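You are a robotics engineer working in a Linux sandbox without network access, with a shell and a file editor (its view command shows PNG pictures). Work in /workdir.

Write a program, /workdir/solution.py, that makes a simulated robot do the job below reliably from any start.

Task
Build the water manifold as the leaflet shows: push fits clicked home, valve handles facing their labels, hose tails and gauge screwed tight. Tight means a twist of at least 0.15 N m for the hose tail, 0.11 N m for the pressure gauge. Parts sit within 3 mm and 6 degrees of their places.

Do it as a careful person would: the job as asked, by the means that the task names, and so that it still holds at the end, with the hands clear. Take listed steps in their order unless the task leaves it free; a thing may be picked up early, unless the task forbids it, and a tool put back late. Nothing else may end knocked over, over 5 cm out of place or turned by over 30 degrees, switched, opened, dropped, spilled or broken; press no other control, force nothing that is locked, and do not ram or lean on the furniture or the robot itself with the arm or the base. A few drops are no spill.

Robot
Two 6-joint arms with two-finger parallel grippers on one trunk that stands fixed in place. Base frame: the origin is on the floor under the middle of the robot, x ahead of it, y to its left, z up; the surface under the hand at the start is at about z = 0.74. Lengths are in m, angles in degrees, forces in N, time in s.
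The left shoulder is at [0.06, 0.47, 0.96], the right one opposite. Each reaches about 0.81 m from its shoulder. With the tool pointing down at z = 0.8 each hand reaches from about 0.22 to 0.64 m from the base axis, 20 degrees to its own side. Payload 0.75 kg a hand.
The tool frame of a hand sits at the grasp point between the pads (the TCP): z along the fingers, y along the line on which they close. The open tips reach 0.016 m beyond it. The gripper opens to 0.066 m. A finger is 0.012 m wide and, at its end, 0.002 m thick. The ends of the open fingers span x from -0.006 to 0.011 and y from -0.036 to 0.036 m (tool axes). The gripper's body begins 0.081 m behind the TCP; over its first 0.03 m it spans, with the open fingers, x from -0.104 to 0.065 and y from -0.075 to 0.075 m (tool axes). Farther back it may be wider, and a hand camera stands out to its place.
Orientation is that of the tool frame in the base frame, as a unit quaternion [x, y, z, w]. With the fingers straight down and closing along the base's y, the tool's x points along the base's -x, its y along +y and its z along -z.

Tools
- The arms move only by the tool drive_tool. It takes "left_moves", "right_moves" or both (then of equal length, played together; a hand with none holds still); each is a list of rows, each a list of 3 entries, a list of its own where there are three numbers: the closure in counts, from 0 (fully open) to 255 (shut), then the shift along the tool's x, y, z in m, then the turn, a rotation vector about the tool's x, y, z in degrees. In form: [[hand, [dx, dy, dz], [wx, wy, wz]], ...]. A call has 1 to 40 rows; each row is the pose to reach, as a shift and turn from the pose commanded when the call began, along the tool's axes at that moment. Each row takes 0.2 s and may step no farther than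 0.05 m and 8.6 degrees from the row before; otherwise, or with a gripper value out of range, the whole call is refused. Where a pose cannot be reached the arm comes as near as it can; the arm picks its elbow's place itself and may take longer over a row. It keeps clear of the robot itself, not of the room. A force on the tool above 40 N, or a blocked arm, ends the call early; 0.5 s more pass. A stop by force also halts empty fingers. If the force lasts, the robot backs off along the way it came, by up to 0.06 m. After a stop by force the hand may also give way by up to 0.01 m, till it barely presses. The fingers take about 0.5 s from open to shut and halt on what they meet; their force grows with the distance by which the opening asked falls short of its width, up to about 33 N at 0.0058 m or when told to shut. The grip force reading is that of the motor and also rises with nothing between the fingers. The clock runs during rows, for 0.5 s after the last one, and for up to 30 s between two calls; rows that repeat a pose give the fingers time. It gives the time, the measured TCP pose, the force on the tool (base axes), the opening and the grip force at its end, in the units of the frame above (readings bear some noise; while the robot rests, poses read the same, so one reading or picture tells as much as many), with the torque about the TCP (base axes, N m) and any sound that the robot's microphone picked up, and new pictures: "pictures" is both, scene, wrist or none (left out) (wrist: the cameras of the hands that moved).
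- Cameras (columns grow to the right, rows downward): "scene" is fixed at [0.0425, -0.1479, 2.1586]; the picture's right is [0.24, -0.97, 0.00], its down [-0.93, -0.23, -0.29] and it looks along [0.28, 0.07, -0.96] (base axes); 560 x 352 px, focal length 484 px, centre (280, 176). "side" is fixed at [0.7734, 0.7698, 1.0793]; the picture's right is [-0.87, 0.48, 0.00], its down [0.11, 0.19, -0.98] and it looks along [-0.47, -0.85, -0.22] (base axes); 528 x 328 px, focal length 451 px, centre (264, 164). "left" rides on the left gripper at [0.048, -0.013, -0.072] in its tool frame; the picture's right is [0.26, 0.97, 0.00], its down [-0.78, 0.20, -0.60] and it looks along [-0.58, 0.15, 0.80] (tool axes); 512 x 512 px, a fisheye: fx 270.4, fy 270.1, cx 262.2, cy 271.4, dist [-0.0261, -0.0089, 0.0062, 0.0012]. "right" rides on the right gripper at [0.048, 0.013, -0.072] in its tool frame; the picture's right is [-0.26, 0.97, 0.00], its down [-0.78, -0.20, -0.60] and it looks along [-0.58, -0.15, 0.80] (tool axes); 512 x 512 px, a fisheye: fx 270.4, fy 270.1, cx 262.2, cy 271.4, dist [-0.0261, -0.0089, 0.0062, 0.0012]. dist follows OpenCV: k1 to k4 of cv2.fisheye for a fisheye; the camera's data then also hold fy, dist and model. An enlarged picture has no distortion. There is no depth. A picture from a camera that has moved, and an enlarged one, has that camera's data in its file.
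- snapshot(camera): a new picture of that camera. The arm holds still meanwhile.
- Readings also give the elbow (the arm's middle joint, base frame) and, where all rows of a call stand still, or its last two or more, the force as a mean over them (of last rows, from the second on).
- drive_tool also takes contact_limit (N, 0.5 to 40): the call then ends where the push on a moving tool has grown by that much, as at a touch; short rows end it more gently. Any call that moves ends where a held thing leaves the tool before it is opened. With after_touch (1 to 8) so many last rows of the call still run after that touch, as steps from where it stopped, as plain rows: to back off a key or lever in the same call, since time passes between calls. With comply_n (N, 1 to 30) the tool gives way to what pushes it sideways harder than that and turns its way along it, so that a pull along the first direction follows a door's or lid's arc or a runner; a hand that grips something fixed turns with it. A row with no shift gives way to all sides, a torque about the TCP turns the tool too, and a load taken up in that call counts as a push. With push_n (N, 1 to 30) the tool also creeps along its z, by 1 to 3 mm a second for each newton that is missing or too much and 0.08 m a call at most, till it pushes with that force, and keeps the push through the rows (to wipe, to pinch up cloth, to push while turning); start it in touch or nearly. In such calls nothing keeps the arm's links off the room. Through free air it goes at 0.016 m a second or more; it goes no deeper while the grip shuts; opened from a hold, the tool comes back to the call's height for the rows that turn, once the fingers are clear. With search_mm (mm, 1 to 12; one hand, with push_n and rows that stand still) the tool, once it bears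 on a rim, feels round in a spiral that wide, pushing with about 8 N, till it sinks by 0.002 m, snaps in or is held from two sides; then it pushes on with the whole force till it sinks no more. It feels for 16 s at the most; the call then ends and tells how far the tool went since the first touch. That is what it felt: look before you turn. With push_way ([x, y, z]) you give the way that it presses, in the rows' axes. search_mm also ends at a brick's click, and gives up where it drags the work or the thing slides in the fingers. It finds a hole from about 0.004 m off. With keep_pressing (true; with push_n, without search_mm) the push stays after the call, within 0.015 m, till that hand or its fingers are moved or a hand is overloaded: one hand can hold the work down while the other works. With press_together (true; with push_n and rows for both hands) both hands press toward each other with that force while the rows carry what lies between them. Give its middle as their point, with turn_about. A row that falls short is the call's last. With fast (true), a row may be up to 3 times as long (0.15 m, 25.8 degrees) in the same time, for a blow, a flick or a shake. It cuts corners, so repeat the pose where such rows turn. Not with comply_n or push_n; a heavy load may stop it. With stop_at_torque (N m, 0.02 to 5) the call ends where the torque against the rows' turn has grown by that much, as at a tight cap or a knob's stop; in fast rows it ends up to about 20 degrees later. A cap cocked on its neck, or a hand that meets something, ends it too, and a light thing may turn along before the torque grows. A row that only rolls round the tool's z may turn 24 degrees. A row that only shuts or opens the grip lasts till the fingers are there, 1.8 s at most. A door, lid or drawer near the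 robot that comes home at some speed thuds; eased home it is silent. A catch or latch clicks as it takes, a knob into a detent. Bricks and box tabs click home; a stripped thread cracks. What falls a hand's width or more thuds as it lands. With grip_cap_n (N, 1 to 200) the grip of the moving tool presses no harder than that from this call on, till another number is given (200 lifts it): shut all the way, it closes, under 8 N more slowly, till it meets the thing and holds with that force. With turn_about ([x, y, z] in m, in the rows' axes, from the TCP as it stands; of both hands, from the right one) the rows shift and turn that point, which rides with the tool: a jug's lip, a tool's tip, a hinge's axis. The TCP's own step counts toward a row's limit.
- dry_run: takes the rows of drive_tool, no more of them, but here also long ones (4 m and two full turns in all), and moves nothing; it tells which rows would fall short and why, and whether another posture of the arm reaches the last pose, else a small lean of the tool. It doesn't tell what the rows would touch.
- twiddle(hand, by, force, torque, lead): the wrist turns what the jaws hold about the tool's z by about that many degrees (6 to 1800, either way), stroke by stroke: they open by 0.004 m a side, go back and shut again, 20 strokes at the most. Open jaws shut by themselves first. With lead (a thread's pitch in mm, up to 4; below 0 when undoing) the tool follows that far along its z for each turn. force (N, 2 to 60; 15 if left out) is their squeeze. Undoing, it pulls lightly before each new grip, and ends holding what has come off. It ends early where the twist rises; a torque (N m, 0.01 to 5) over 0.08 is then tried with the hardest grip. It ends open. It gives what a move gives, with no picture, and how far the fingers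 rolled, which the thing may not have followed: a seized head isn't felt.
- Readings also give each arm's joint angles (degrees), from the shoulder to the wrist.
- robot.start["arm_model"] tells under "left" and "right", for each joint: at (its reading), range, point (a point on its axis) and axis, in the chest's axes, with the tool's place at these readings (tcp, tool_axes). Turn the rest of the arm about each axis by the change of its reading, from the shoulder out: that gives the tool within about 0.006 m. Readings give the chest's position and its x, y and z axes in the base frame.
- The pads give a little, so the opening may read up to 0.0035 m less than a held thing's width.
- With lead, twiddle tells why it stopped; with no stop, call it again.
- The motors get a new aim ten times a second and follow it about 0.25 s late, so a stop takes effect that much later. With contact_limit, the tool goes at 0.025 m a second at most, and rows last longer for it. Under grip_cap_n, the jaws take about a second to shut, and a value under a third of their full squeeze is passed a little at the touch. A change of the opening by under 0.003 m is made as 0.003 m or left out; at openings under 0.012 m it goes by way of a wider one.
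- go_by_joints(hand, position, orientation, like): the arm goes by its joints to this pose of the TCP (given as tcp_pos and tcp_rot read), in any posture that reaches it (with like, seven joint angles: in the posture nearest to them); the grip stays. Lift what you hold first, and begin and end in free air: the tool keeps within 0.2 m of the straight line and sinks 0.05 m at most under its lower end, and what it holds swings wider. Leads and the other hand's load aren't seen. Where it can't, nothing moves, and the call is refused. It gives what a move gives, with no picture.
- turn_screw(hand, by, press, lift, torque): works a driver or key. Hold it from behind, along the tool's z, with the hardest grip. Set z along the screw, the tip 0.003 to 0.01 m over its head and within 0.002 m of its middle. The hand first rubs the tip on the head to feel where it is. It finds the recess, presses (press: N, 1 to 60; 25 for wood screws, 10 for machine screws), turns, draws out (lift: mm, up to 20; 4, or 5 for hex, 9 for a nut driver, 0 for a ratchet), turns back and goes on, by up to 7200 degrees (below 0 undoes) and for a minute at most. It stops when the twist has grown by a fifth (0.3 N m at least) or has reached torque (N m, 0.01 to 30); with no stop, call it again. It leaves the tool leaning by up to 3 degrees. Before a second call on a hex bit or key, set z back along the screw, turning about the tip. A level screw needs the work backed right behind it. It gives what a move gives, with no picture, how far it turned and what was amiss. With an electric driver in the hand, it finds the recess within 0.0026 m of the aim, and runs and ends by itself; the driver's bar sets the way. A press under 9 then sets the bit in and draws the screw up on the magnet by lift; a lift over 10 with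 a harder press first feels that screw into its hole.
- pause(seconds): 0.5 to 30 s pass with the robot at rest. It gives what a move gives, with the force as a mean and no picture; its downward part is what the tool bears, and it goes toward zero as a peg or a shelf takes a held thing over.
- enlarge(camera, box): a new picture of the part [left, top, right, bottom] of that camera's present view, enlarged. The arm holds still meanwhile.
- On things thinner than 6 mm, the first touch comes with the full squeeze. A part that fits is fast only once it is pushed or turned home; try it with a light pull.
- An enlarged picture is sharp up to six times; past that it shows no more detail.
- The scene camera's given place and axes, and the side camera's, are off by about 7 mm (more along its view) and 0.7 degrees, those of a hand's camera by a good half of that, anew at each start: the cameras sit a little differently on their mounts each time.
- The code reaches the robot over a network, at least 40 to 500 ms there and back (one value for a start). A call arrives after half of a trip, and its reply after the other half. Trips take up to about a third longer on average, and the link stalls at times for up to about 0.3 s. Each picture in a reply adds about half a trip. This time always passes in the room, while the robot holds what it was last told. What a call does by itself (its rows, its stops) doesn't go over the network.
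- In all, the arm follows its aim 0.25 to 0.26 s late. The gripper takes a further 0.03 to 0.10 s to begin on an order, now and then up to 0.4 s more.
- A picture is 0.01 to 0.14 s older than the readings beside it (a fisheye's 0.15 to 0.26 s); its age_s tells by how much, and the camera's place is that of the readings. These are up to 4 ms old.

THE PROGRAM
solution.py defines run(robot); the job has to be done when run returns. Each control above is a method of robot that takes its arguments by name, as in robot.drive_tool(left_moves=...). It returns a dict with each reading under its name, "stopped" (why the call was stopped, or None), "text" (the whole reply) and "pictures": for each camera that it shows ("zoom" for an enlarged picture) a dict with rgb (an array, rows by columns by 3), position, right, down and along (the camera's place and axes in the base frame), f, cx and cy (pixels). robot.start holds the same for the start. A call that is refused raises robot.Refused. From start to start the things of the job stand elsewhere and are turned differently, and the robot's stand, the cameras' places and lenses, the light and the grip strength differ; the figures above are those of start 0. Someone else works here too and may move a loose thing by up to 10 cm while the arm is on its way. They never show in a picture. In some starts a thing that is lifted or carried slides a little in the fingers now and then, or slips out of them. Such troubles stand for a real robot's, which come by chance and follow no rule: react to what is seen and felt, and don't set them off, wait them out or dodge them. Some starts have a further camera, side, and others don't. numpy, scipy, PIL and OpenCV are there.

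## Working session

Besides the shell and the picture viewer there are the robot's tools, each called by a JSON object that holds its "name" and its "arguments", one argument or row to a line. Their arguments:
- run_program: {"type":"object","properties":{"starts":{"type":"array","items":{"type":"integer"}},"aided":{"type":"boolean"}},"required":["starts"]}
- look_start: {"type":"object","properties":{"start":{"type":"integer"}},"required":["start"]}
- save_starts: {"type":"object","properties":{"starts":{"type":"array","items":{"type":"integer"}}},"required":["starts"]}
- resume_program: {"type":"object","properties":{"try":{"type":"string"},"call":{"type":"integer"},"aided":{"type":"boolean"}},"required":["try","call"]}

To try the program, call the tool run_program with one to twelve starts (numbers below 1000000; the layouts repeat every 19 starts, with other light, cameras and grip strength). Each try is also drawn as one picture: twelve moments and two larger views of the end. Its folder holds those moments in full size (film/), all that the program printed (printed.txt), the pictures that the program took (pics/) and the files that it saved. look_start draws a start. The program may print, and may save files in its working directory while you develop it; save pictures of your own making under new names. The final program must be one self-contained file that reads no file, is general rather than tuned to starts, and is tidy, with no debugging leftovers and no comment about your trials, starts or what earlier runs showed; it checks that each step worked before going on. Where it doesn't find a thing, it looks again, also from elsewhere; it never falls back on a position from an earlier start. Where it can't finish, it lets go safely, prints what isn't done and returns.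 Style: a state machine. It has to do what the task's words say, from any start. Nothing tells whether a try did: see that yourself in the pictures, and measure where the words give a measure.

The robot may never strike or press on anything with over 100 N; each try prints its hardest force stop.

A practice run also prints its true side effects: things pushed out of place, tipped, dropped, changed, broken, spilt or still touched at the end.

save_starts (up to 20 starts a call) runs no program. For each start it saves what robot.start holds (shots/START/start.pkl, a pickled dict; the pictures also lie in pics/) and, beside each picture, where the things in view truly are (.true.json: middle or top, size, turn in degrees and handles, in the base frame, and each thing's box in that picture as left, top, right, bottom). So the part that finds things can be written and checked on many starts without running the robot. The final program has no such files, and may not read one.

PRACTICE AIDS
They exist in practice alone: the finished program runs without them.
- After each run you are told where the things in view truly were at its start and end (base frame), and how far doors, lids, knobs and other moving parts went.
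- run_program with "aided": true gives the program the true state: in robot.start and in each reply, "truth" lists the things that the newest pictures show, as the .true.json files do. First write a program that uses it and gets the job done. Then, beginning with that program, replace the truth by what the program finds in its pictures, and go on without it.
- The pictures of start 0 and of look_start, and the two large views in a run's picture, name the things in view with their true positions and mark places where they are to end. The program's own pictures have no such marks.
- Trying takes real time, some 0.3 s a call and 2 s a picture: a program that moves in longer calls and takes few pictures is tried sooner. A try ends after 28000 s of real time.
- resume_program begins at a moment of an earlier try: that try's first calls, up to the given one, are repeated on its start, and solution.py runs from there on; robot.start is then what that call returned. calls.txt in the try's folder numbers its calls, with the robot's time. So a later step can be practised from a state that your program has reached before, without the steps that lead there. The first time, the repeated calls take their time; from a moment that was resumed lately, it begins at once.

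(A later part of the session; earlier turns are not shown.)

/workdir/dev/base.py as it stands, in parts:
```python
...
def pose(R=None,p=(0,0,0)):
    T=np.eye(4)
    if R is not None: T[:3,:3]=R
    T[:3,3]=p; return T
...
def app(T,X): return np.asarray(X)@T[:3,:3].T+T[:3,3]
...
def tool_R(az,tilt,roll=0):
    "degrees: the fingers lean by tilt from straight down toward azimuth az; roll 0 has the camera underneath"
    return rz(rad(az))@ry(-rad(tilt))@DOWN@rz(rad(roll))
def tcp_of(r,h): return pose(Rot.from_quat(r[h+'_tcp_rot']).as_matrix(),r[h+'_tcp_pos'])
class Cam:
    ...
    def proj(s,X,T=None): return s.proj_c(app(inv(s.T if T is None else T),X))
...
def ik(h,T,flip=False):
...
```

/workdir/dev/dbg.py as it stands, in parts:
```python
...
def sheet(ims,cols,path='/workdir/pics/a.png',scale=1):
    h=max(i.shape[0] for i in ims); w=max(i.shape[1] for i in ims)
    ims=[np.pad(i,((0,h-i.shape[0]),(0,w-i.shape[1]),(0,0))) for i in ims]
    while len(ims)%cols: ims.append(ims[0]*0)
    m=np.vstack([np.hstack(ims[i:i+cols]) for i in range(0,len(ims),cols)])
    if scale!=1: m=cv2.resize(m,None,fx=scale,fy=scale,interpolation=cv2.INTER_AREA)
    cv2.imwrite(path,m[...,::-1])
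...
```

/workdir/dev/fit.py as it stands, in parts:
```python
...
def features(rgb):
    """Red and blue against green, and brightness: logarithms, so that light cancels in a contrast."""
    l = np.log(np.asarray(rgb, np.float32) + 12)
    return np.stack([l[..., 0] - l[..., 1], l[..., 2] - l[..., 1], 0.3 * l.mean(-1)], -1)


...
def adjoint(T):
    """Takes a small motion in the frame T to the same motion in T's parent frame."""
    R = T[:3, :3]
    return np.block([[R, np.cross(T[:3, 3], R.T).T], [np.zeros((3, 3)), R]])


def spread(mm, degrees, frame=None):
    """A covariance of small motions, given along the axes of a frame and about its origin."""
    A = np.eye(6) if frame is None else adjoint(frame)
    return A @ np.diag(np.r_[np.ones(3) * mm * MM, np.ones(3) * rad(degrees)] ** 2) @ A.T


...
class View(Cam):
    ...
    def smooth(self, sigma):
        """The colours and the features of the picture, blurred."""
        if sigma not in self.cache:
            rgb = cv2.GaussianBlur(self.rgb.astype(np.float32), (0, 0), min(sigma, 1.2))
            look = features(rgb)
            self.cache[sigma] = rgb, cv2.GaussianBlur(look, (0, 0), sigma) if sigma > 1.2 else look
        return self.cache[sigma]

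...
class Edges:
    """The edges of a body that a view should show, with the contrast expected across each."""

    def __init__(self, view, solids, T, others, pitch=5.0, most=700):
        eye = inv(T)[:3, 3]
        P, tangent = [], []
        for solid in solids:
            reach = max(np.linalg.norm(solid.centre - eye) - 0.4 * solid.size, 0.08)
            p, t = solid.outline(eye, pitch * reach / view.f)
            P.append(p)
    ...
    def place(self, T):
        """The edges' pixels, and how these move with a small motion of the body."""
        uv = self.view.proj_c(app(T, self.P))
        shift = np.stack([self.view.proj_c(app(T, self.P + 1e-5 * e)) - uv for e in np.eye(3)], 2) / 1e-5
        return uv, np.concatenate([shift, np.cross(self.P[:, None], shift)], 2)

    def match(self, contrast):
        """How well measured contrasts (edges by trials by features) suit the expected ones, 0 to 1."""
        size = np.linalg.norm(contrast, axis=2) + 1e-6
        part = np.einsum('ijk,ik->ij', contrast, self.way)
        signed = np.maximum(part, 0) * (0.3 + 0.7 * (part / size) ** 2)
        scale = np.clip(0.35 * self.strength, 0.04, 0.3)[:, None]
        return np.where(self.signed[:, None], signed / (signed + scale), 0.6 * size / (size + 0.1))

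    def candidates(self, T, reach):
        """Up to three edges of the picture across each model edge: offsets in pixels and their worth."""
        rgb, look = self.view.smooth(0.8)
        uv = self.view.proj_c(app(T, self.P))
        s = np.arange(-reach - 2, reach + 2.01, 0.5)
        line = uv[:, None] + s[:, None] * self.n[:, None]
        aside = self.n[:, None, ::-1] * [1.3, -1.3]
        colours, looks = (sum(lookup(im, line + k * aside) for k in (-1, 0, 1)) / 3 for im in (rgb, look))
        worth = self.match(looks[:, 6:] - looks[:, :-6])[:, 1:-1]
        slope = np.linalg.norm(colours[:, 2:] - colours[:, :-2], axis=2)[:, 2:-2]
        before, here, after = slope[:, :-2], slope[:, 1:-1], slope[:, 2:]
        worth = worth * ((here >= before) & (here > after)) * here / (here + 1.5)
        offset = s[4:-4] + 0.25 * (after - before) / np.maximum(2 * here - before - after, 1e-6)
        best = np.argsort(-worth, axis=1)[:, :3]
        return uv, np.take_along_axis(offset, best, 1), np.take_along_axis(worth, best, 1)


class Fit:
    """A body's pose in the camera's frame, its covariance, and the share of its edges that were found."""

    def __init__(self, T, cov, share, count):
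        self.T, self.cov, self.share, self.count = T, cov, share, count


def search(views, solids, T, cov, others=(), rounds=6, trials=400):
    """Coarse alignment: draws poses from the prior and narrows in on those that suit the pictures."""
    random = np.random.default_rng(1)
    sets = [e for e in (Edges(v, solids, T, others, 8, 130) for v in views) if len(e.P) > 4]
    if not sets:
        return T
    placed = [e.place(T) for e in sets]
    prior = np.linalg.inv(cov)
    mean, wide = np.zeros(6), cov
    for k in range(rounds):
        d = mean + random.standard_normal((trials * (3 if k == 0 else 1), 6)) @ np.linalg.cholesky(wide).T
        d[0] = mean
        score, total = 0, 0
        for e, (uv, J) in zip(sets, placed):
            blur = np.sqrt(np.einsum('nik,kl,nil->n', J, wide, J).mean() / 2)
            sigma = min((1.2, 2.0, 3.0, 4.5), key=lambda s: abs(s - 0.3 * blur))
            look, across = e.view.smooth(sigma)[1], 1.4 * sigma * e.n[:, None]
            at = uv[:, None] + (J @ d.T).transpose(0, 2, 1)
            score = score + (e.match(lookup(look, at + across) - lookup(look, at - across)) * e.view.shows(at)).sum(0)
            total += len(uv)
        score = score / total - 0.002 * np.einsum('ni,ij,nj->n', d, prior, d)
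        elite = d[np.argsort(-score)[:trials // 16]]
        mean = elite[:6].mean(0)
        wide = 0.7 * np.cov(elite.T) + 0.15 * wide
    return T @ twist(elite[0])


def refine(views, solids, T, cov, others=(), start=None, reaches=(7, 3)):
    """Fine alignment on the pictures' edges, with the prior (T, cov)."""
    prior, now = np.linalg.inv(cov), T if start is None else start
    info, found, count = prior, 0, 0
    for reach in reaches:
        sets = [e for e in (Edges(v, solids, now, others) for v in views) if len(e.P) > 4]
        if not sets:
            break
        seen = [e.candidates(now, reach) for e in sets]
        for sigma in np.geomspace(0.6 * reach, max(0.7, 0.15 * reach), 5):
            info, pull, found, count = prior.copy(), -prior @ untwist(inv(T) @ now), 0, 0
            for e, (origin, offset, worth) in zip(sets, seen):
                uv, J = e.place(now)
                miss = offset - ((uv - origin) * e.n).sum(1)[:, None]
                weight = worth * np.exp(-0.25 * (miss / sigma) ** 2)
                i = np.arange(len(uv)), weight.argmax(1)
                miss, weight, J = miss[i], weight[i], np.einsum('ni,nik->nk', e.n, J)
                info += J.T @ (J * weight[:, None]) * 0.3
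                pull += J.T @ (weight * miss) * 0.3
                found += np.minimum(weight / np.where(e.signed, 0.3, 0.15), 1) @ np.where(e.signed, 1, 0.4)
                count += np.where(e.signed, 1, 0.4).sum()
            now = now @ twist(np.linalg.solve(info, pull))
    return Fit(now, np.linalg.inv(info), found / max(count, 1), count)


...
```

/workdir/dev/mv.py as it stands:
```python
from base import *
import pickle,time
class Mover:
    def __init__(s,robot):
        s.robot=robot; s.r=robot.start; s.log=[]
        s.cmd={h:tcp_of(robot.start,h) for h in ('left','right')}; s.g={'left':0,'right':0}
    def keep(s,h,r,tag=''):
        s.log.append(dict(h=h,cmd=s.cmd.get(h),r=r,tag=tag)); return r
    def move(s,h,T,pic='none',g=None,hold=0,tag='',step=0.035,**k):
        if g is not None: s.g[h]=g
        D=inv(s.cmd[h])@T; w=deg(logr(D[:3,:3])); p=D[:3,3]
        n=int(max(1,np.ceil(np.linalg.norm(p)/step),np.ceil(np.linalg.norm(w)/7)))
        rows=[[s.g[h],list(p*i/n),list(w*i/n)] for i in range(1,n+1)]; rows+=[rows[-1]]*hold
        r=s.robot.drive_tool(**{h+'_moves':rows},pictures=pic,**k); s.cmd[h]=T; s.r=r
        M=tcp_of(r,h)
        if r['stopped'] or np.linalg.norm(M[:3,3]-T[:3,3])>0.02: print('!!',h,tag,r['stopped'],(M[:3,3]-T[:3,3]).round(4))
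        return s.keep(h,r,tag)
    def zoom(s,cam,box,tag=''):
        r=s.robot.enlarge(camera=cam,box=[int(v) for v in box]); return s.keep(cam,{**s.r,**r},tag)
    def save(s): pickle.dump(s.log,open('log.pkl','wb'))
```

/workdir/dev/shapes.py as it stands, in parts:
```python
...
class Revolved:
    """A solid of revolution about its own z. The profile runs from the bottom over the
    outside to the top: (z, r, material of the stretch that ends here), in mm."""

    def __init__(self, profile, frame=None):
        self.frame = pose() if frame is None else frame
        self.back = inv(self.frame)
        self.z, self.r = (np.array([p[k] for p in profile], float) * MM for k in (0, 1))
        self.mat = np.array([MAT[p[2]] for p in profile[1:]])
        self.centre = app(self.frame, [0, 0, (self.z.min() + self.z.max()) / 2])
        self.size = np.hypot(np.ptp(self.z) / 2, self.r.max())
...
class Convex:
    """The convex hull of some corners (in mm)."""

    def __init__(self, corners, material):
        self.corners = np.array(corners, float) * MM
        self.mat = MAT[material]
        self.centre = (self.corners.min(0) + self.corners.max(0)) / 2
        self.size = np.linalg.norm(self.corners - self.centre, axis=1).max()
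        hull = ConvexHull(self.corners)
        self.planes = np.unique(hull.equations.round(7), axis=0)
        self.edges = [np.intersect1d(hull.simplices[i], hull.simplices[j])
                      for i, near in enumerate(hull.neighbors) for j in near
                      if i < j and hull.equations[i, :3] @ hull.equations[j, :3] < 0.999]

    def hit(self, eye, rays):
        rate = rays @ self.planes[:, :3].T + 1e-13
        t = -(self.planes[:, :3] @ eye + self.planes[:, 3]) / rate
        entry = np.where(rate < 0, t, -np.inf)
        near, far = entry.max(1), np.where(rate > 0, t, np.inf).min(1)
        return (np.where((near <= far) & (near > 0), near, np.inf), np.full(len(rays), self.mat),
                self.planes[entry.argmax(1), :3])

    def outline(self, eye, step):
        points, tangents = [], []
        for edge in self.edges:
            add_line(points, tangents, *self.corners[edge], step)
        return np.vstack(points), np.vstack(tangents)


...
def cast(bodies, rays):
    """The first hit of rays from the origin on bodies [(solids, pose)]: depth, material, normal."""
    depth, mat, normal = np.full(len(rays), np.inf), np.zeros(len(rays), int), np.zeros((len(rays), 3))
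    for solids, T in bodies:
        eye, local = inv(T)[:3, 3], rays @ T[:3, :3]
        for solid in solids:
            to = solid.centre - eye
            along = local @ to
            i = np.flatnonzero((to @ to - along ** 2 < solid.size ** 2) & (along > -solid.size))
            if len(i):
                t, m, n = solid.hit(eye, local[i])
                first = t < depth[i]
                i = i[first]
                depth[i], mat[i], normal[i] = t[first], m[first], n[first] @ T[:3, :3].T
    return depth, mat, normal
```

```bash
cd /workdir/dev; sed -i '/57:114/d; /E=np.array/d; /if run==/d' t9.py; python t9.py
```

```text
009_start0 go 0 15 [ 0.19  0.    0.   -0.02] res 0.08 med 0.06 g 0.0 0.0
009_start0 go 1 15 [ 0.01 -0.1   0.1  -0.33] res 0.07 med 0.03 g 3.0 10.0
009_start0 line 1 36 [ 0.11 -0.14  0.09 -0.1 ] res 0.12 med 0.09 g 3.0 10.0
009_start0 go 2 15 [ 0.44 -0.17  0.    0.24] res 0.15 med 0.10 g 2.6 4.5
009_start0 line 2 35 [ 0.41 -0.18  0.    0.3 ] res 0.18 med 0.14 g 2.3 4.5
009_start0 go 3 14 [ 0.24 -0.95  0.    0.08] res 0.17 med 0.08 g -0.6 0.5
009_start0 line 3 31 [ 0.19 -0.96  0.    0.08] res 0.24 med 0.12 g -0.6 0.5
009_start0 go 4 15 [ 0.18 -0.28  0.   -0.08] res 0.15 med 0.10 g -0.4 0.4
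009_start0 line 4 34 [ 0.23  0.04  0.   -0.1 ] res 0.17 med 0.13 g -0.4 0.4
009_start0 go 5 15 [ 0.32 -0.    0.   -0.09] res 0.23 med 0.12 g -0.0 0.0
009_start0 line 5 32 [ 0.2  -0.    0.   -0.02] res 0.30 med 0.19 g -0.0 0.0
009_start101 go 0 15 [ 0.15  0.    0.   -0.  ] res 0.08 med 0.06 g 0.0 0.0
009_start101 go 1 15 [ 0.15 -0.14  0.08 -0.08] res 0.07 med 0.05 g 3.0 10.0
009_start101 line 1 37 [ 0.3  -0.14  0.06 -0.1 ] res 0.13 med 0.09 g 2.9 10.0
009_start101 go 2 15 [ 0.48 -0.09  0.   -0.09] res 0.10 med 0.05 g 2.6 4.5
009_start101 line 2 34 [ 0.4  -0.01  0.   -0.28] res 0.20 med 0.14 g 2.2 4.5
009_start101 go 3 14 [ 0.16 -0.84  0.    0.06] res 0.18 med 0.09 g -0.6 0.5
009_start101 line 3 30 [ 0.24 -0.56  0.    0.06] res 0.32 med 0.20 g -0.6 0.5
009_start101 go 4 15 [ 0.15 -0.13  0.   -0.02] res 0.12 med 0.06 g -0.4 0.4
009_start101 line 4 37 [ 0.17 -0.34  0.   -0.11] res 0.15 med 0.11 g -0.5 0.4
009_start101 go 5 15 [ 0.24  0.    0.   -0.04] res 0.25 med 0.18 g -0.0 0.0
009_start101 line 5 34 [ 0.22  0.    0.   -0.05] res 0.37 med 0.22 g -0.0 0.0
009_start202 go 0 15 [ 0.16  0.    0.   -0.01] res 0.06 med 0.04 g 0.0 0.0
009_start202 go 1 15 [ 0.04 -0.11  0.09 -0.28] res 0.06 med 0.03 g 3.0 10.0
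009_start202 line 1 37 [ 0.22 -0.13  0.07 -0.1 ] res 0.08 med 0.07 g 2.9 10.0
009_start202 go 2 15 [ 0.45 -0.15  0.    0.14] res 0.15 med 0.08 g 2.6 4.5
009_start202 line 2 34 [ 0.38 -0.05  0.   -0.2 ] res 0.17 med 0.13 g 2.3 4.5
009_start202 go 3 14 [ 0.36 -0.63  0.   -0.08] res 0.21 med 0.13 g -0.6 0.5
009_start202 line 3 28 [ 0.25 -0.63  0.   -0.1 ] res 0.31 med 0.22 g -0.6 0.5
009_start202 go 4 15 [ 0.25  0.11  0.   -0.03] res 0.14 med 0.09 g -0.4 0.4
009_start202 line 4 35 [ 0.26 -0.76  0.    0.04] res 0.15 med 0.09 g -0.4 0.4
009_start202 go 5 15 [ 0.28  0.    0.   -0.01] res 0.27 med 0.21 g -0.0 0.0
009_start202 line 5 32 [0.24 0.   0.   0.1 ] res 0.28 med 0.13 g -0.0 0.0
```

```bash
cd /workdir; cat > solution.py <<'E'
import sys
sys.path.insert(0,'/workdir/dev')
from mv import *
def run(robot):
    m=Mover(robot); out=[]
    def go(h,T,flip=False):
        q=ik(h,T,flip)
        r=robot.go_by_joints(hand=h,position=list(T[:3,3]),orientation=list(Rot.from_matrix(T[:3,:3]).as_quat()),like=list(np.insert(q,2,0)))
        m.cmd[h]=T; return r
    go('right',pose(tool_R(0,0),[0.3,-0.45,1.0]))
    go('left',pose(tool_R(0,0),[0.3,0.45,1.0]))
    c=Cam(robot.start['pictures']['side']); print(c.T)
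    P=np.array([0.47,-0.27,0.95]); az=deg(np.arctan2(*(P-c.T[:3,3])[1::-1]))
    for roll in (0,90,180,-90,45):
        a=(az+roll+180)%360-180
        T=pose(tool_R(a,0),P)
        try: go('right',T)
        except robot.Refused as e: print(e); continue
        r=robot.pause(seconds=0.5); T=tcp_of(r,'right'); uv=c.proj(app(T,[0,0,-.09])); s=c.f*0.14/np.linalg.norm(P-c.T[:3,3])
        box=np.r_[uv-[s*1.6,s],uv+[s*1.6,s]]; box=np.clip(box,0,[528,328]*2)
        z=robot.enlarge(camera='side',box=[int(v) for v in box]); out.append((T,z['pictures']['zoom']))
    pickle.dump(out,open('log.pkl','wb'))
E
```

```text
(no output)
```

{"name": "run_program", "arguments": {
  "starts": [2]
}}

```text
start 2: the program ran to its end; ended at 23 s after 17 calls; force stops 0; side effects: none; picture: runs/010_start2/film.png
truly, at the start (base frame, m): strainer washer middle [0.593, -0.269, 0.761], turned 94.0 degrees; strainer washer middle [0.418, -0.4, 0.761], turned 114.0 degrees; strainer washer middle [0.354, -0.437, 0.761], turned 116.0 degrees; short riser pipe middle [0.564, 0.342, 0.764], turned 43.0 degrees; red valve middle [0.48, 0.325, 0.768], turned 5.0 degrees; hose tail middle [0.291, -0.122, 0.767], turned 136.0 degrees; medium riser pipe middle [0.477, 0.177, 0.788], turned 72.0 degrees; blue valve middle [0.357, 0.311, 0.768], turned 154.0 degrees; hose tail middle [0.383, -0.172, 0.767], turned -39.0 degrees; long riser pipe middle [0.361, -0.038, 0.765], turned 177.0 degrees; yellow valve middle [0.315, 0.223, 0.768], turned 5.0 degrees; hose tail middle [0.357, -0.223, 0.767], turned 119.0 degrees; gauge adaptor middle [0.392, -0.326, 0.774], turned -15.0 degrees; pressure gauge middle [0.649, -0.301, 0.758], turned -126.0 degrees; manifold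 pipe middle [0.465, -0.04, 0.786], turned -90.0 degrees; manifold work board middle [0.445, -0.04, 0.752], turned -90.0 degrees
truly, at the end (base frame, m): strainer washer middle [0.593, -0.269, 0.761], turned 94.0 degrees; strainer washer middle [0.418, -0.4, 0.761], turned 114.0 degrees; strainer washer middle [0.354, -0.437, 0.761], turned 116.0 degrees; short riser pipe middle [0.564, 0.342, 0.764], turned 43.0 degrees; red valve middle [0.48, 0.325, 0.768], turned 5.0 degrees; hose tail middle [0.291, -0.122, 0.767], turned 136.0 degrees; medium riser pipe middle [0.477, 0.177, 0.788], turned 72.0 degrees; blue valve middle [0.357, 0.311, 0.768], turned 154.0 degrees; hose tail middle [0.383, -0.172, 0.767], turned -39.0 degrees; long riser pipe middle [0.361, -0.038, 0.765], turned 177.0 degrees; yellow valve middle [0.315, 0.223, 0.768], turned 5.0 degrees; hose tail middle [0.357, -0.223, 0.767], turned 119.0 degrees; gauge adaptor middle [0.392, -0.326, 0.774], turned -15.0 degrees; pressure gauge middle [0.649, -0.301, 0.758], turned -126.0 degrees; manifold pipe middle [0.465, -0.04, 0.786], turned -90.0 degrees; manifold work board middle [0.445, -0.04, 0.752], turned -90.0 degrees
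[[ 9.50473955e-01 -1.36591131e-01  2.79181166e-01  1.69300000e-01]
 [-3.10804216e-01 -4.17700450e-01  8.53772261e-01 -8.71400000e-01]
 [-3.61968276e-06 -8.98258981e-01 -4.39466498e-01  1.21750000e+00]
 [ 0.00000000e+00  0.00000000e+00  0.00000000e+00  1.00000000e+00]]
```

```bash
cd /workdir/dev; cat > t10.py <<'E'
from dbg import *
L=pickle.load(open('/workdir/runs/010_start2/log.pkl','rb')); ims=[]
for k,(T,p) in enumerate(L):
    c=Cam(p); im=cv2.resize((255*(p['rgb']/255.)**0.45).astype(np.uint8),None,fx=2,fy=2,interpolation=cv2.INTER_CUBIC)
    ax=1 if k in(0,2) else 0
    if k<4:
      for a in range(-120,121,20):
        P=np.zeros((2,3)); P[:,ax]=a; P[:,2]=[20,-220]; u=(c.proj(app(T,P/1000))*2).astype(int); cv2.line(im,tuple(u[0]),tuple(u[1]),(255,0,0) if a==0 else (0,255,255),1); cv2.putText(im,str(a),tuple(u[0]+[-12,12]),0,.4,(255,0,0),1)
      for z in range(-220,21,20):
        P=np.zeros((2,3)); P[:,ax]=[-120,120]; P[:,2]=z; u=(c.proj(app(T,P/1000))*2).astype(int); cv2.line(im,tuple(u[0]),tuple(u[1]),(255,0,0) if z==0 else (0,255,255),1); cv2.putText(im,str(z),tuple(u[0]),0,.4,(255,0,0),1)
    ims.append(im[:,170:-170])
sheet(ims,3)
E
python t10.py
```

```text
(no output)
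```

View /workdir/pics/a.png

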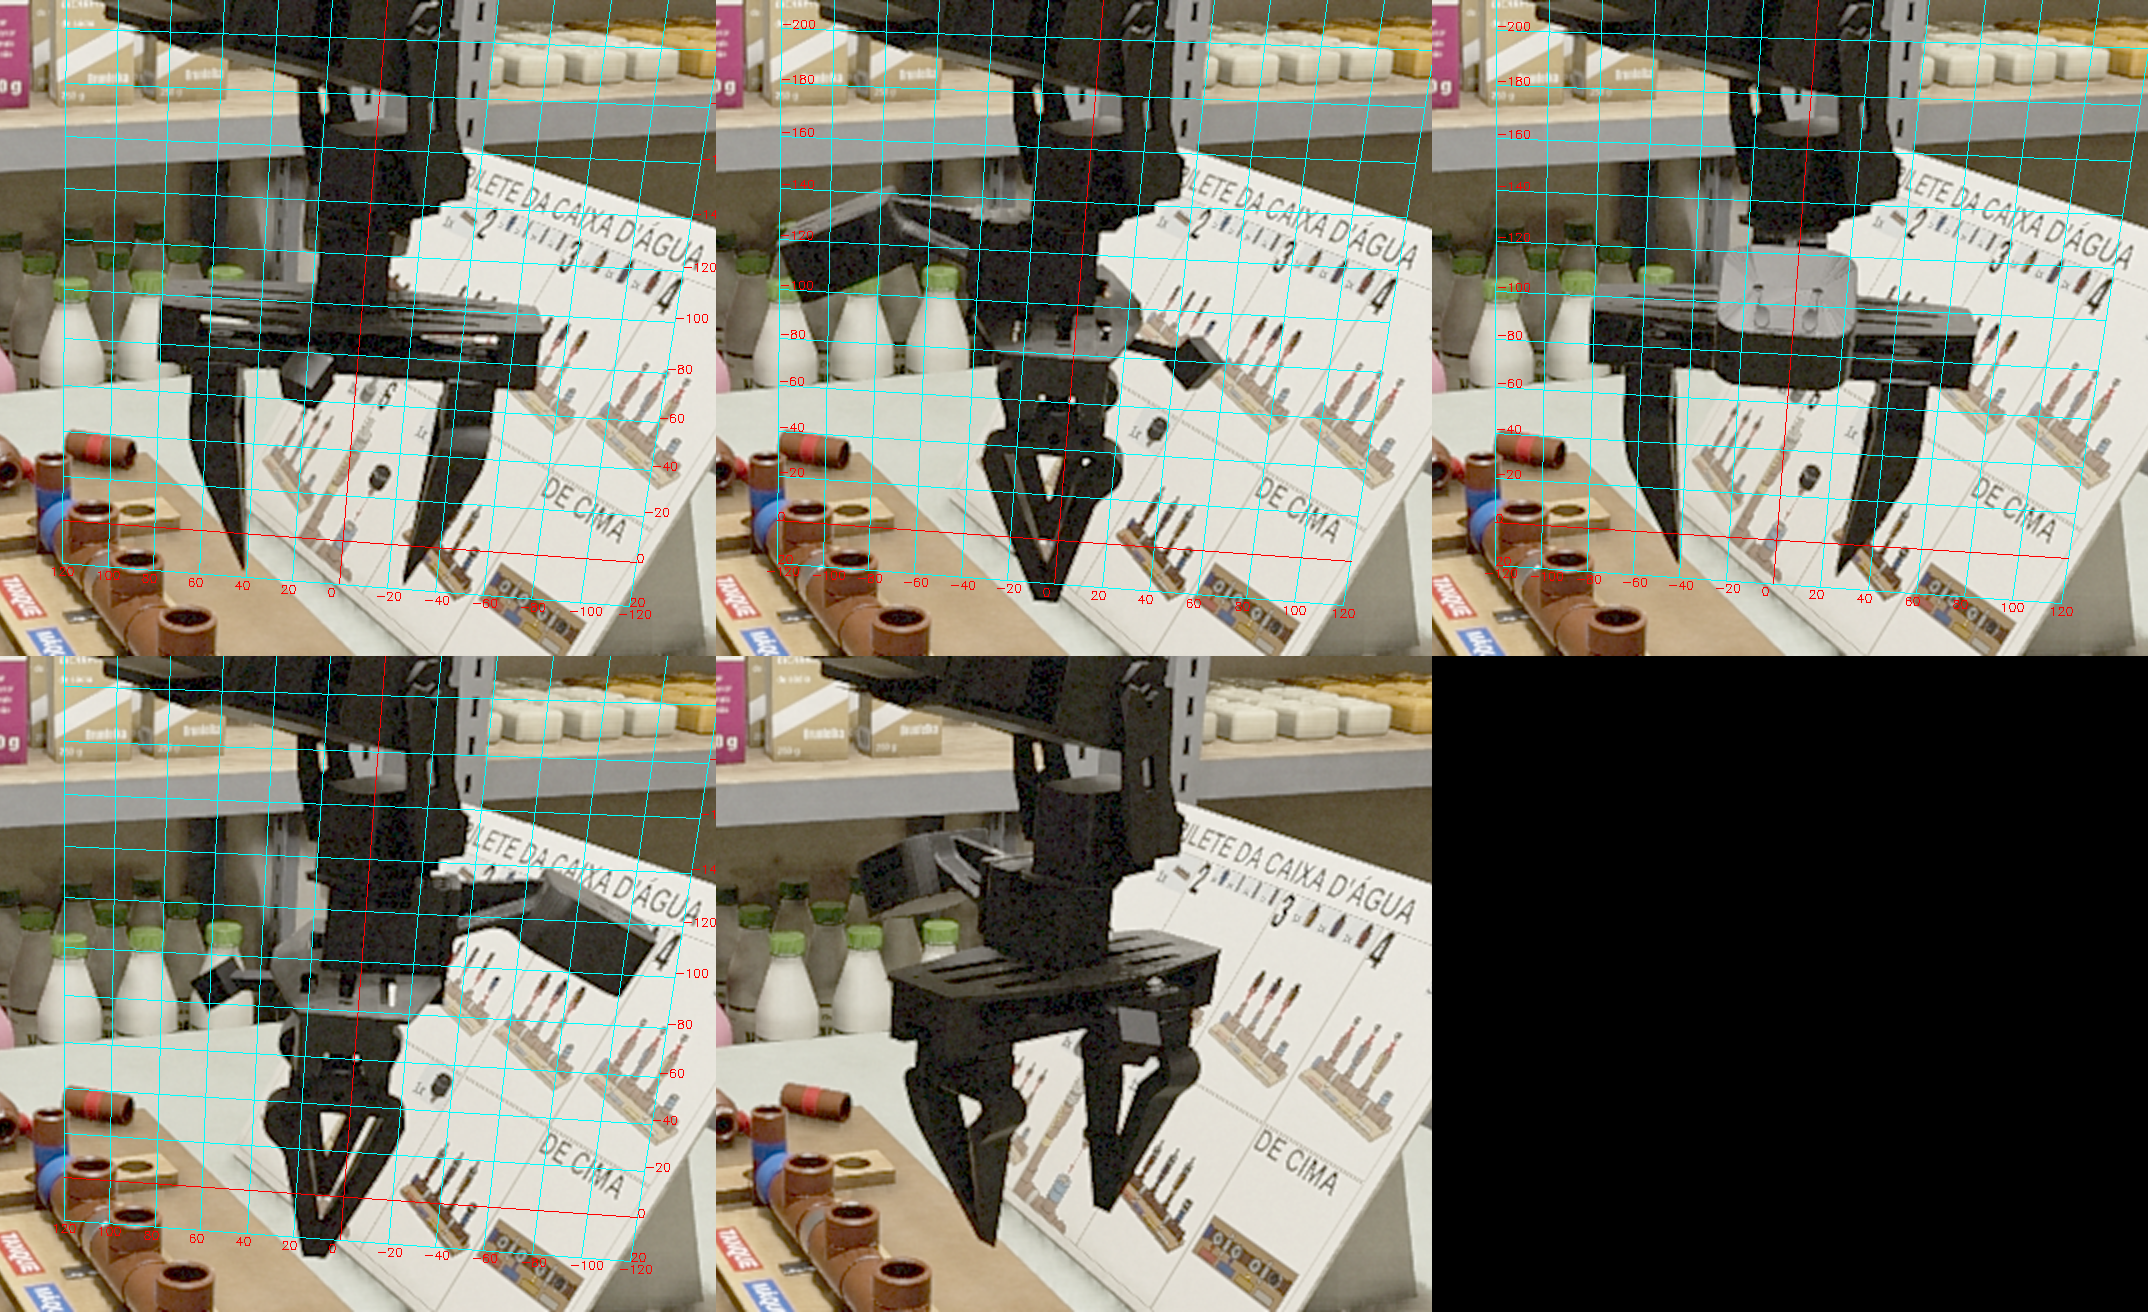

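```bash
cd /workdir/dev; cat > t11.py <<'E'
from dbg import *
s=pickle.load(open('/workdir/shots/0/start.pkl','rb'))
print({k:(v if k!='joints' else '') for k,v in s['arm_model'].items() if k not in('left','right')}); print(s['arm_model']['left'])
ims=[]
for k in (0,2,5,13):
    s=pickle.load(open(f'/workdir/shots/{k}/start.pkl','rb'))
    for n in ('scene','side'):
        if n not in s['pictures']: continue
        p=s['pictures'][n]; c=Cam(p); im=cv2.resize((255*(p['rgb']/255.)**0.5).astype(np.uint8),None,fx=1.25,fy=1.25,interpolation=cv2.INTER_CUBIC)
        for z,col in ((0.74,(255,0,0)),(0.83,(0,255,0))):
            for x in (0.2,):
                P=np.c_[np.full(41,x),np.linspace(-.6,.6,41),np.full(41,z)]
                for u in c.proj(P)*1.25:
                    if np.abs(u).max()<3000: cv2.circle(im,tuple(u.astype(int)),2,col,-1)
        ims.append(im)
sheet(ims,3)
E
python t11.py
```

```text
{}
{'at': [44.05, 20.93, 0.0, 77.58, 0.07, 82.47, 43.77], 'range': [[-175.0, 175.0], [-104.0, 70.0], [0.0, 0.0], [2.0, 178.0], [-175.0, 175.0], [-105.0, 126.0], [-175.0, 175.0]], 'point': [[0.06, 0.47, -0.048], [0.06, 0.47, 0.0], [0.06, 0.47, 0.0], [0.177, 0.3568, 0.2589], [0.3192, 0.2193, 0.2294], [0.3903, 0.1506, 0.2146], [0.3889, 0.1517, 0.1099]], 'axis': [[0.0, 0.0, -1.0], [0.6952, 0.7188, 0.0], [0.0, 0.0, 0.0], [0.6952, 0.7188, 0.0], [-0.7109, 0.6876, 0.1478], [0.6951, 0.7189, -0.0012], [0.013, -0.0109, 0.9999]], 'slides': [False, False, False, False, False, False, False], 'tcp': [0.3877, 0.1527, 0.0149], 'tool_axes': [[-0.9999, 0.0038, 0.0123], [0.0039, 0.9999, 0.0108], [-0.0122, 0.0109, -0.9999]]}
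```

View /workdir/pics/a.png

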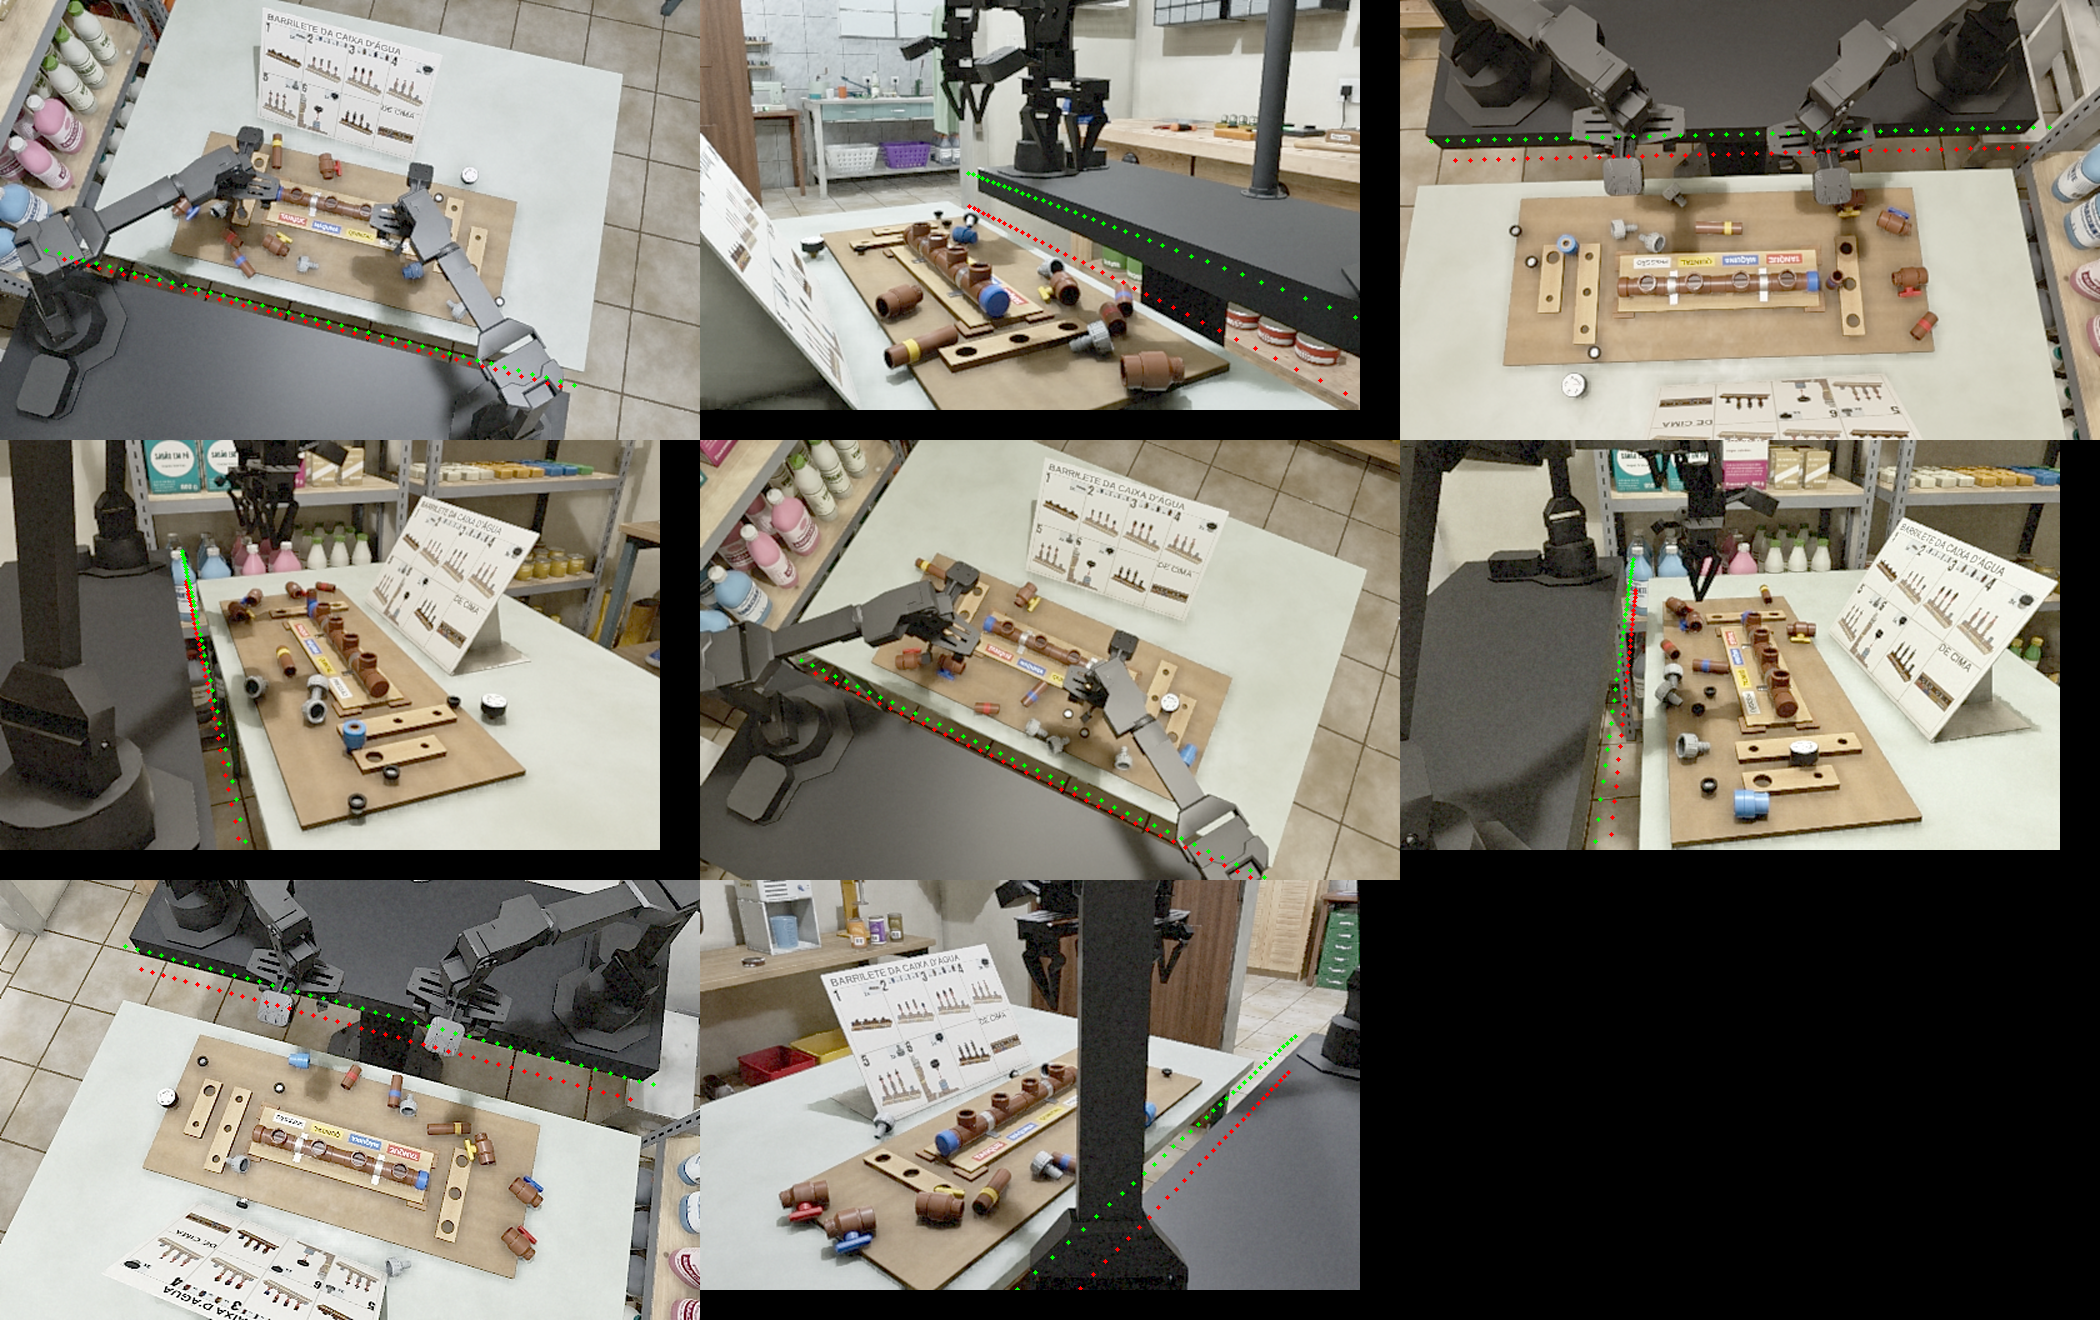

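```bash
mkdir -p /workdir/src; cd /workdir/src
cat > 00_geometry.py <<'E'
"""Builds the water manifold of the leaflet.

The steps, in the leaflet's order: three risers and the gauge adaptor are pushed into the
manifold, the valves onto the risers, the strainer washers are laid into the valves, the hose
tails and the gauge are screwed tight.

Everything is placed in the board's frame: its origin lies on the table under the middle of the
manifold, x points away from the labels and z up. Shapes of the board and the parts are fitted
to the pictures; the same fits calibrate each arm as it works. Lengths are in metres and angles
in degrees, unless said otherwise. Poses are 4 x 4 matrices.
"""
import itertools

import cv2
import numpy as np
from scipy.sparse.csgraph import dijkstra
from scipy.spatial import ConvexHull
from scipy.spatial.transform import Rotation

MM = 1e-3
rad, deg, norm = np.radians, np.degrees, np.linalg.norm


# ---------------------------------------------------------------------------------- geometry
def unit(v):
    v = np.asarray(v, float)
    return v / norm(v, axis=-1, keepdims=True)


def shift(x=0.0, y=0.0, z=0.0):
    T = np.tile(np.eye(4), np.broadcast(x, y, z).shape + (1, 1))
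    T[..., 0, 3], T[..., 1, 3], T[..., 2, 3] = x, y, z
    return T


def turn(axis, angle):
    T = np.tile(np.eye(4), np.shape(angle) + (1, 1))
    i, j = (axis + 1) % 3, (axis + 2) % 3
    T[..., i, i] = T[..., j, j] = np.cos(rad(angle))
    T[..., j, i] = np.sin(rad(angle))
    T[..., i, j] = -T[..., j, i]
    return T


def rx(angle):
    return turn(0, angle)


def ry(angle):
    return turn(1, angle)


def rz(angle):
    return turn(2, angle)


def pose(rotation, position):
    T = shift(*position)
    T[:3, :3] = rotation
    return T


def inv(T):
    back = T.copy()
    back[..., :3, :3] = np.swapaxes(T[..., :3, :3], -1, -2)
    back[..., :3, 3] = -np.einsum('...ij,...j->...i', back[..., :3, :3], T[..., :3, 3])
    return back


def apply(T, points):
    return np.asarray(points) @ T[:3, :3].T + T[:3, 3]


def twist(d):
    """The pose of a shift and a rotation vector (in radians)."""
    return pose(Rotation.from_rotvec(d[3:]).as_matrix(), d[:3])


def untwist(T):
    return np.r_[T[:3, 3], Rotation.from_matrix(T[:3, :3]).as_rotvec()]


def adjoint(T):
    """Takes a small motion in the frame T to the same motion in T's parent frame."""
    R = T[:3, :3]
    return np.block([[R, np.cross(T[:3, 3], R.T).T], [np.zeros((3, 3)), R]])


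def spread(mm, degrees, frame=None):
    """A covariance of small motions, given along the axes of a frame and about its origin."""
    A = np.eye(6) if frame is None else adjoint(frame)
    return A @ np.diag(np.r_[np.ones(3) * mm * MM, np.ones(3) * rad(degrees)] ** 2) @ A.T


def angle_between(a, b):
    return deg(np.arccos(np.clip(np.sum(unit(a) * unit(b), axis=-1), -1, 1)))


def wrap(angle):
    return (angle + 180) % 360 - 180


def heading(v):
    return deg(np.arctan2(v[..., 1], v[..., 0]))


def tool_turn(azimuth, lean, roll=0):
    """Fingers that lean from straight down toward the azimuth; at roll 0 the camera is underneath."""
    return rz(azimuth) @ ry(180 - np.asarray(lean)) @ rz(roll)


E
cat > 10_shapes.py <<'E'
# ------------------------------------------------------------------------------------ shapes
COLOURS = dict(
    unknown=(120, 120, 120), pvc=(98, 50, 32), board=(138, 106, 68), wood=(196, 160, 100),
    cleat=(150, 100, 64), table=(186, 198, 186), red=(185, 42, 44), blue=(42, 84, 170),
    yellow=(212, 180, 44), white=(215, 215, 212), grey=(135, 138, 138), black=(16, 16, 16),
    brass=(150, 112, 32), steel=(150, 148, 140), hole=(52, 36, 22), bore=(30, 17, 12),
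    finger=(14, 14, 14))
MAT = {name: i for i, name in enumerate(COLOURS)}


class Revolved:
    """A solid of revolution about its own z. The profile runs from the bottom over the
    outside to the top: (z, r, material of the stretch that ends here), in mm."""

    def __init__(self, profile, frame=shift()):
        self.frame, self.back = frame, inv(frame)
        self.z, self.r = (np.array([p[k] for p in profile], float) * MM for k in (0, 1))
        self.mat = np.array([MAT[p[2]] for p in profile[1:]])
        self.centre = apply(frame, [0, 0, (self.z.min() + self.z.max()) / 2])
        self.size = np.hypot(np.ptp(self.z) / 2, self.r.max())
        dz, dr = np.diff(self.z), np.diff(self.r)
        self.flat = np.abs(dz) < 1e-7
        self.slope = dr / np.where(self.flat, 1, dz)
        self.normal = unit(np.stack([dz, -dr], 1))

    def hit(self, eye, rays):
        o, d = apply(self.back, eye), rays @ self.back[:3, :3].T
        k, z0, z1, r0, r1 = self.slope, self.z[:-1], self.z[1:], self.r[:-1], self.r[1:]
        dz = d[:, 2:] + 1e-12
        ro = r0 + k * (o[2] - z0)
        a = (d[:, :1] ** 2 + d[:, 1:2] ** 2) - (k * dz) ** 2 + 1e-14
        b = (d[:, :2] @ o[:2])[:, None] - ro * k * dz
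        disc = b * b - a * (o[0] ** 2 + o[1] ** 2 - ro * ro)
        root = np.sqrt(np.maximum(disc, 0))
        best = np.full(a.shape, np.inf)
        for t in ((-b - root) / a, (-b + root) / a):
            z = o[2] + t * dz
            ok = (disc > 0) & (t > 0) & ((z - z0) * (z - z1) <= 0) & ~self.flat
            best = np.where(ok & (t < best), t, best)
        t = (z0 - o[2]) / dz
        r = np.hypot(o[0] + t * d[:, :1], o[1] + t * d[:, 1:2])
        best = np.where(self.flat & (t > 0) & ((r - r0) * (r - r1) <= 0), t, best)
        i = best.argmin(1)
        t = best[np.arange(len(d)), i]
        out = unit(o[:2] + np.where(np.isfinite(t), t, 0)[:, None] * d[:, :2] + 1e-12)
        normal = np.concatenate([out * self.normal[i, :1], self.normal[i, 1:]], 1)
        return t, self.mat[i], normal @ self.frame[:3, :3].T

    def outline(self, eye, step):
        o = apply(self.back, eye)
        points, tangents = [], []
        for z, r in zip(self.z, self.r):
            if r > 0:
                n = max(10, int(2 * np.pi * r / step))
                a = np.arange(n) * (2 * np.pi / n)
                points.append(np.stack([r * np.cos(a), r * np.sin(a), 0 * a + z], 1))
                tangents.append(np.stack([-np.sin(a), np.cos(a), 0 * a], 1))
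        for i in np.flatnonzero(~self.flat & (self.normal[:, 0] > 0)):
            c = (self.r[i] + self.slope[i] * (o[2] - self.z[i])) / (np.hypot(o[0], o[1]) + 1e-9)
            r, z = self.r[i:i + 2], self.z[i:i + 2]
            for a in np.arctan2(o[1], o[0]) + np.arccos(c) * np.array([1, -1]) if abs(c) < 1 else ():
                add_line(points, tangents, *np.stack([r * np.cos(a), r * np.sin(a), z], 1), step)
        return apply(self.frame, np.vstack(points)), np.vstack(tangents) @ self.frame[:3, :3].T


class Convex:
    """The convex hull of some corners (in mm)."""

    def __init__(self, corners, material):
        self.corners = np.array(corners, float) * MM
        self.mat = MAT[material]
        self.centre = (self.corners.min(0) + self.corners.max(0)) / 2
        self.size = norm(self.corners - self.centre, axis=1).max()
        hull = ConvexHull(self.corners)
        self.planes = np.unique(hull.equations.round(7), axis=0)
        self.edges = [np.intersect1d(hull.simplices[i], hull.simplices[j])
                      for i, near in enumerate(hull.neighbors) for j in near
                      if i < j and hull.equations[i, :3] @ hull.equations[j, :3] < 0.999]

    def hit(self, eye, rays):
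        rate = rays @ self.planes[:, :3].T + 1e-13
        t = -(self.planes[:, :3] @ eye + self.planes[:, 3]) / rate
        entry = np.where(rate < 0, t, -np.inf)
        near, far = entry.max(1), np.where(rate > 0, t, np.inf).min(1)
        return (np.where((near <= far) & (near > 0), near, np.inf), np.full(len(rays), self.mat),
                self.planes[entry.argmax(1), :3])

    def outline(self, eye, step):
        points, tangents = [], []
        for edge in self.edges:
            add_line(points, tangents, *self.corners[edge], step)
        return np.vstack(points), np.vstack(tangents)


def add_line(points, tangents, a, b, step):
    length = np.sqrt((b - a) @ (b - a))
    n = int(length / step + 0.6)
    points.append(a + (b - a) * ((np.arange(n) + 0.5) / max(n, 1))[:, None])
    tangents.append(np.repeat((b - a)[None] / length, n, 0))


def cuboid(x, y, z, material):
    return Convex(list(itertools.product(x, y, z)), material)


def cast(bodies, rays):
    """The first hit of rays from the origin on bodies [(solids, pose)]: depth, material, normal."""
    depth, mat, normal = np.full(len(rays), np.inf), np.zeros(len(rays), int), np.zeros((len(rays), 3))
    for solids, T in bodies:
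        eye, local = -T[:3, 3] @ T[:3, :3], rays @ T[:3, :3]
        for solid in solids:
            to = solid.centre - eye
            along = local @ to
            i = np.flatnonzero((to @ to - along ** 2 < solid.size ** 2) & (along > -solid.size))
            if len(i):
                t, m, n = solid.hit(eye, local[i])
                first = t < depth[i]
                i = i[first]
                depth[i], mat[i], normal[i] = t[first], m[first], n[first] @ T[:3, :3].T
    return depth, mat, normal


class Block:
    """A box, or a cylinder along its z, that the hands keep clear of."""

    def __init__(self, frame, half, is_round=False):
        self.frame, self.back, self.half, self.is_round = frame, inv(frame), np.array(half), is_round

    def moved(self, T):
        return Block(T @ self.frame, self.half, self.is_round)

    def distance(self, points):
        x, y, z = self.back[:3, :3] @ points.T + self.back[:3, 3:]
        z = np.abs(z) - self.half[2]
        if self.is_round:
            x = np.sqrt(x * x + y * y) - self.half[0]
            y = np.minimum(x, 0)
            inside = np.maximum(x, z)
        else:
            x, y = np.abs(x) - self.half[0], np.abs(y) - self.half[1]
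            inside = np.maximum(np.maximum(x, y), z)
        x, y, z = np.maximum(x, 0), np.maximum(y, 0), np.maximum(z, 0)
        return np.sqrt(x * x + y * y + z * z) + np.minimum(inside, 0)


def box(x, y, z):
    ranges = np.array([x, y, z]) * MM
    return Block(shift(*ranges.mean(1)), np.abs(np.diff(ranges)[:, 0]) / 2)


def drum(z0, z1, r):
    return Block(shift(z=(z0 + z1) / 2 * MM), np.array([r, r, (z1 - z0) / 2]) * MM, True)


E
cat > 20_fitting.py <<'E'
# ---------------------------------------------------------------- fitting shapes to pictures
def features(rgb):
    """Red and blue against green, and brightness: logarithms, so that light cancels in a contrast."""
    log = np.log(np.asarray(rgb, np.float32) + 12)
    r, g, b = log[..., 0], log[..., 1], log[..., 2]
    return np.stack([r - g, b - g, 0.1 * (r + g + b)], -1)


LOOKS = features(list(COLOURS.values()))


def lookup(image, uv):
    flat = (uv.reshape(-1, 2) - 0.5).astype(np.float32)
    rows = np.resize(flat, (len(flat) // 1024 + 1, 1024, 2))
    values = cv2.remap(image, rows, None, cv2.INTER_LINEAR, borderMode=cv2.BORDER_REPLICATE)
    return values.reshape(rows.shape[0] * 1024, -1)[:len(flat)].reshape(uv.shape[:-1] + (-1,))


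class View:
    """A picture with its camera's optics."""

    def __init__(self, picture):
        self.rgb = picture['rgb']
        self.size = np.array(self.rgb.shape[1::-1])
        self.f = picture['f']
        self.focal = np.array([self.f, picture.get('fy', self.f)])
        self.centre = np.array([picture['cx'], picture['cy']])
        self.fisheye = np.array(picture['dist']) if picture.get('model') == 'fisheye' else None
        u, _, v = np.linalg.svd(np.array([picture[k] for k in ('right', 'down', 'along')], float).T)
        self.stated = pose(u @ v, picture['position'])
        self.blurred = {}

    def bend(self, angle):
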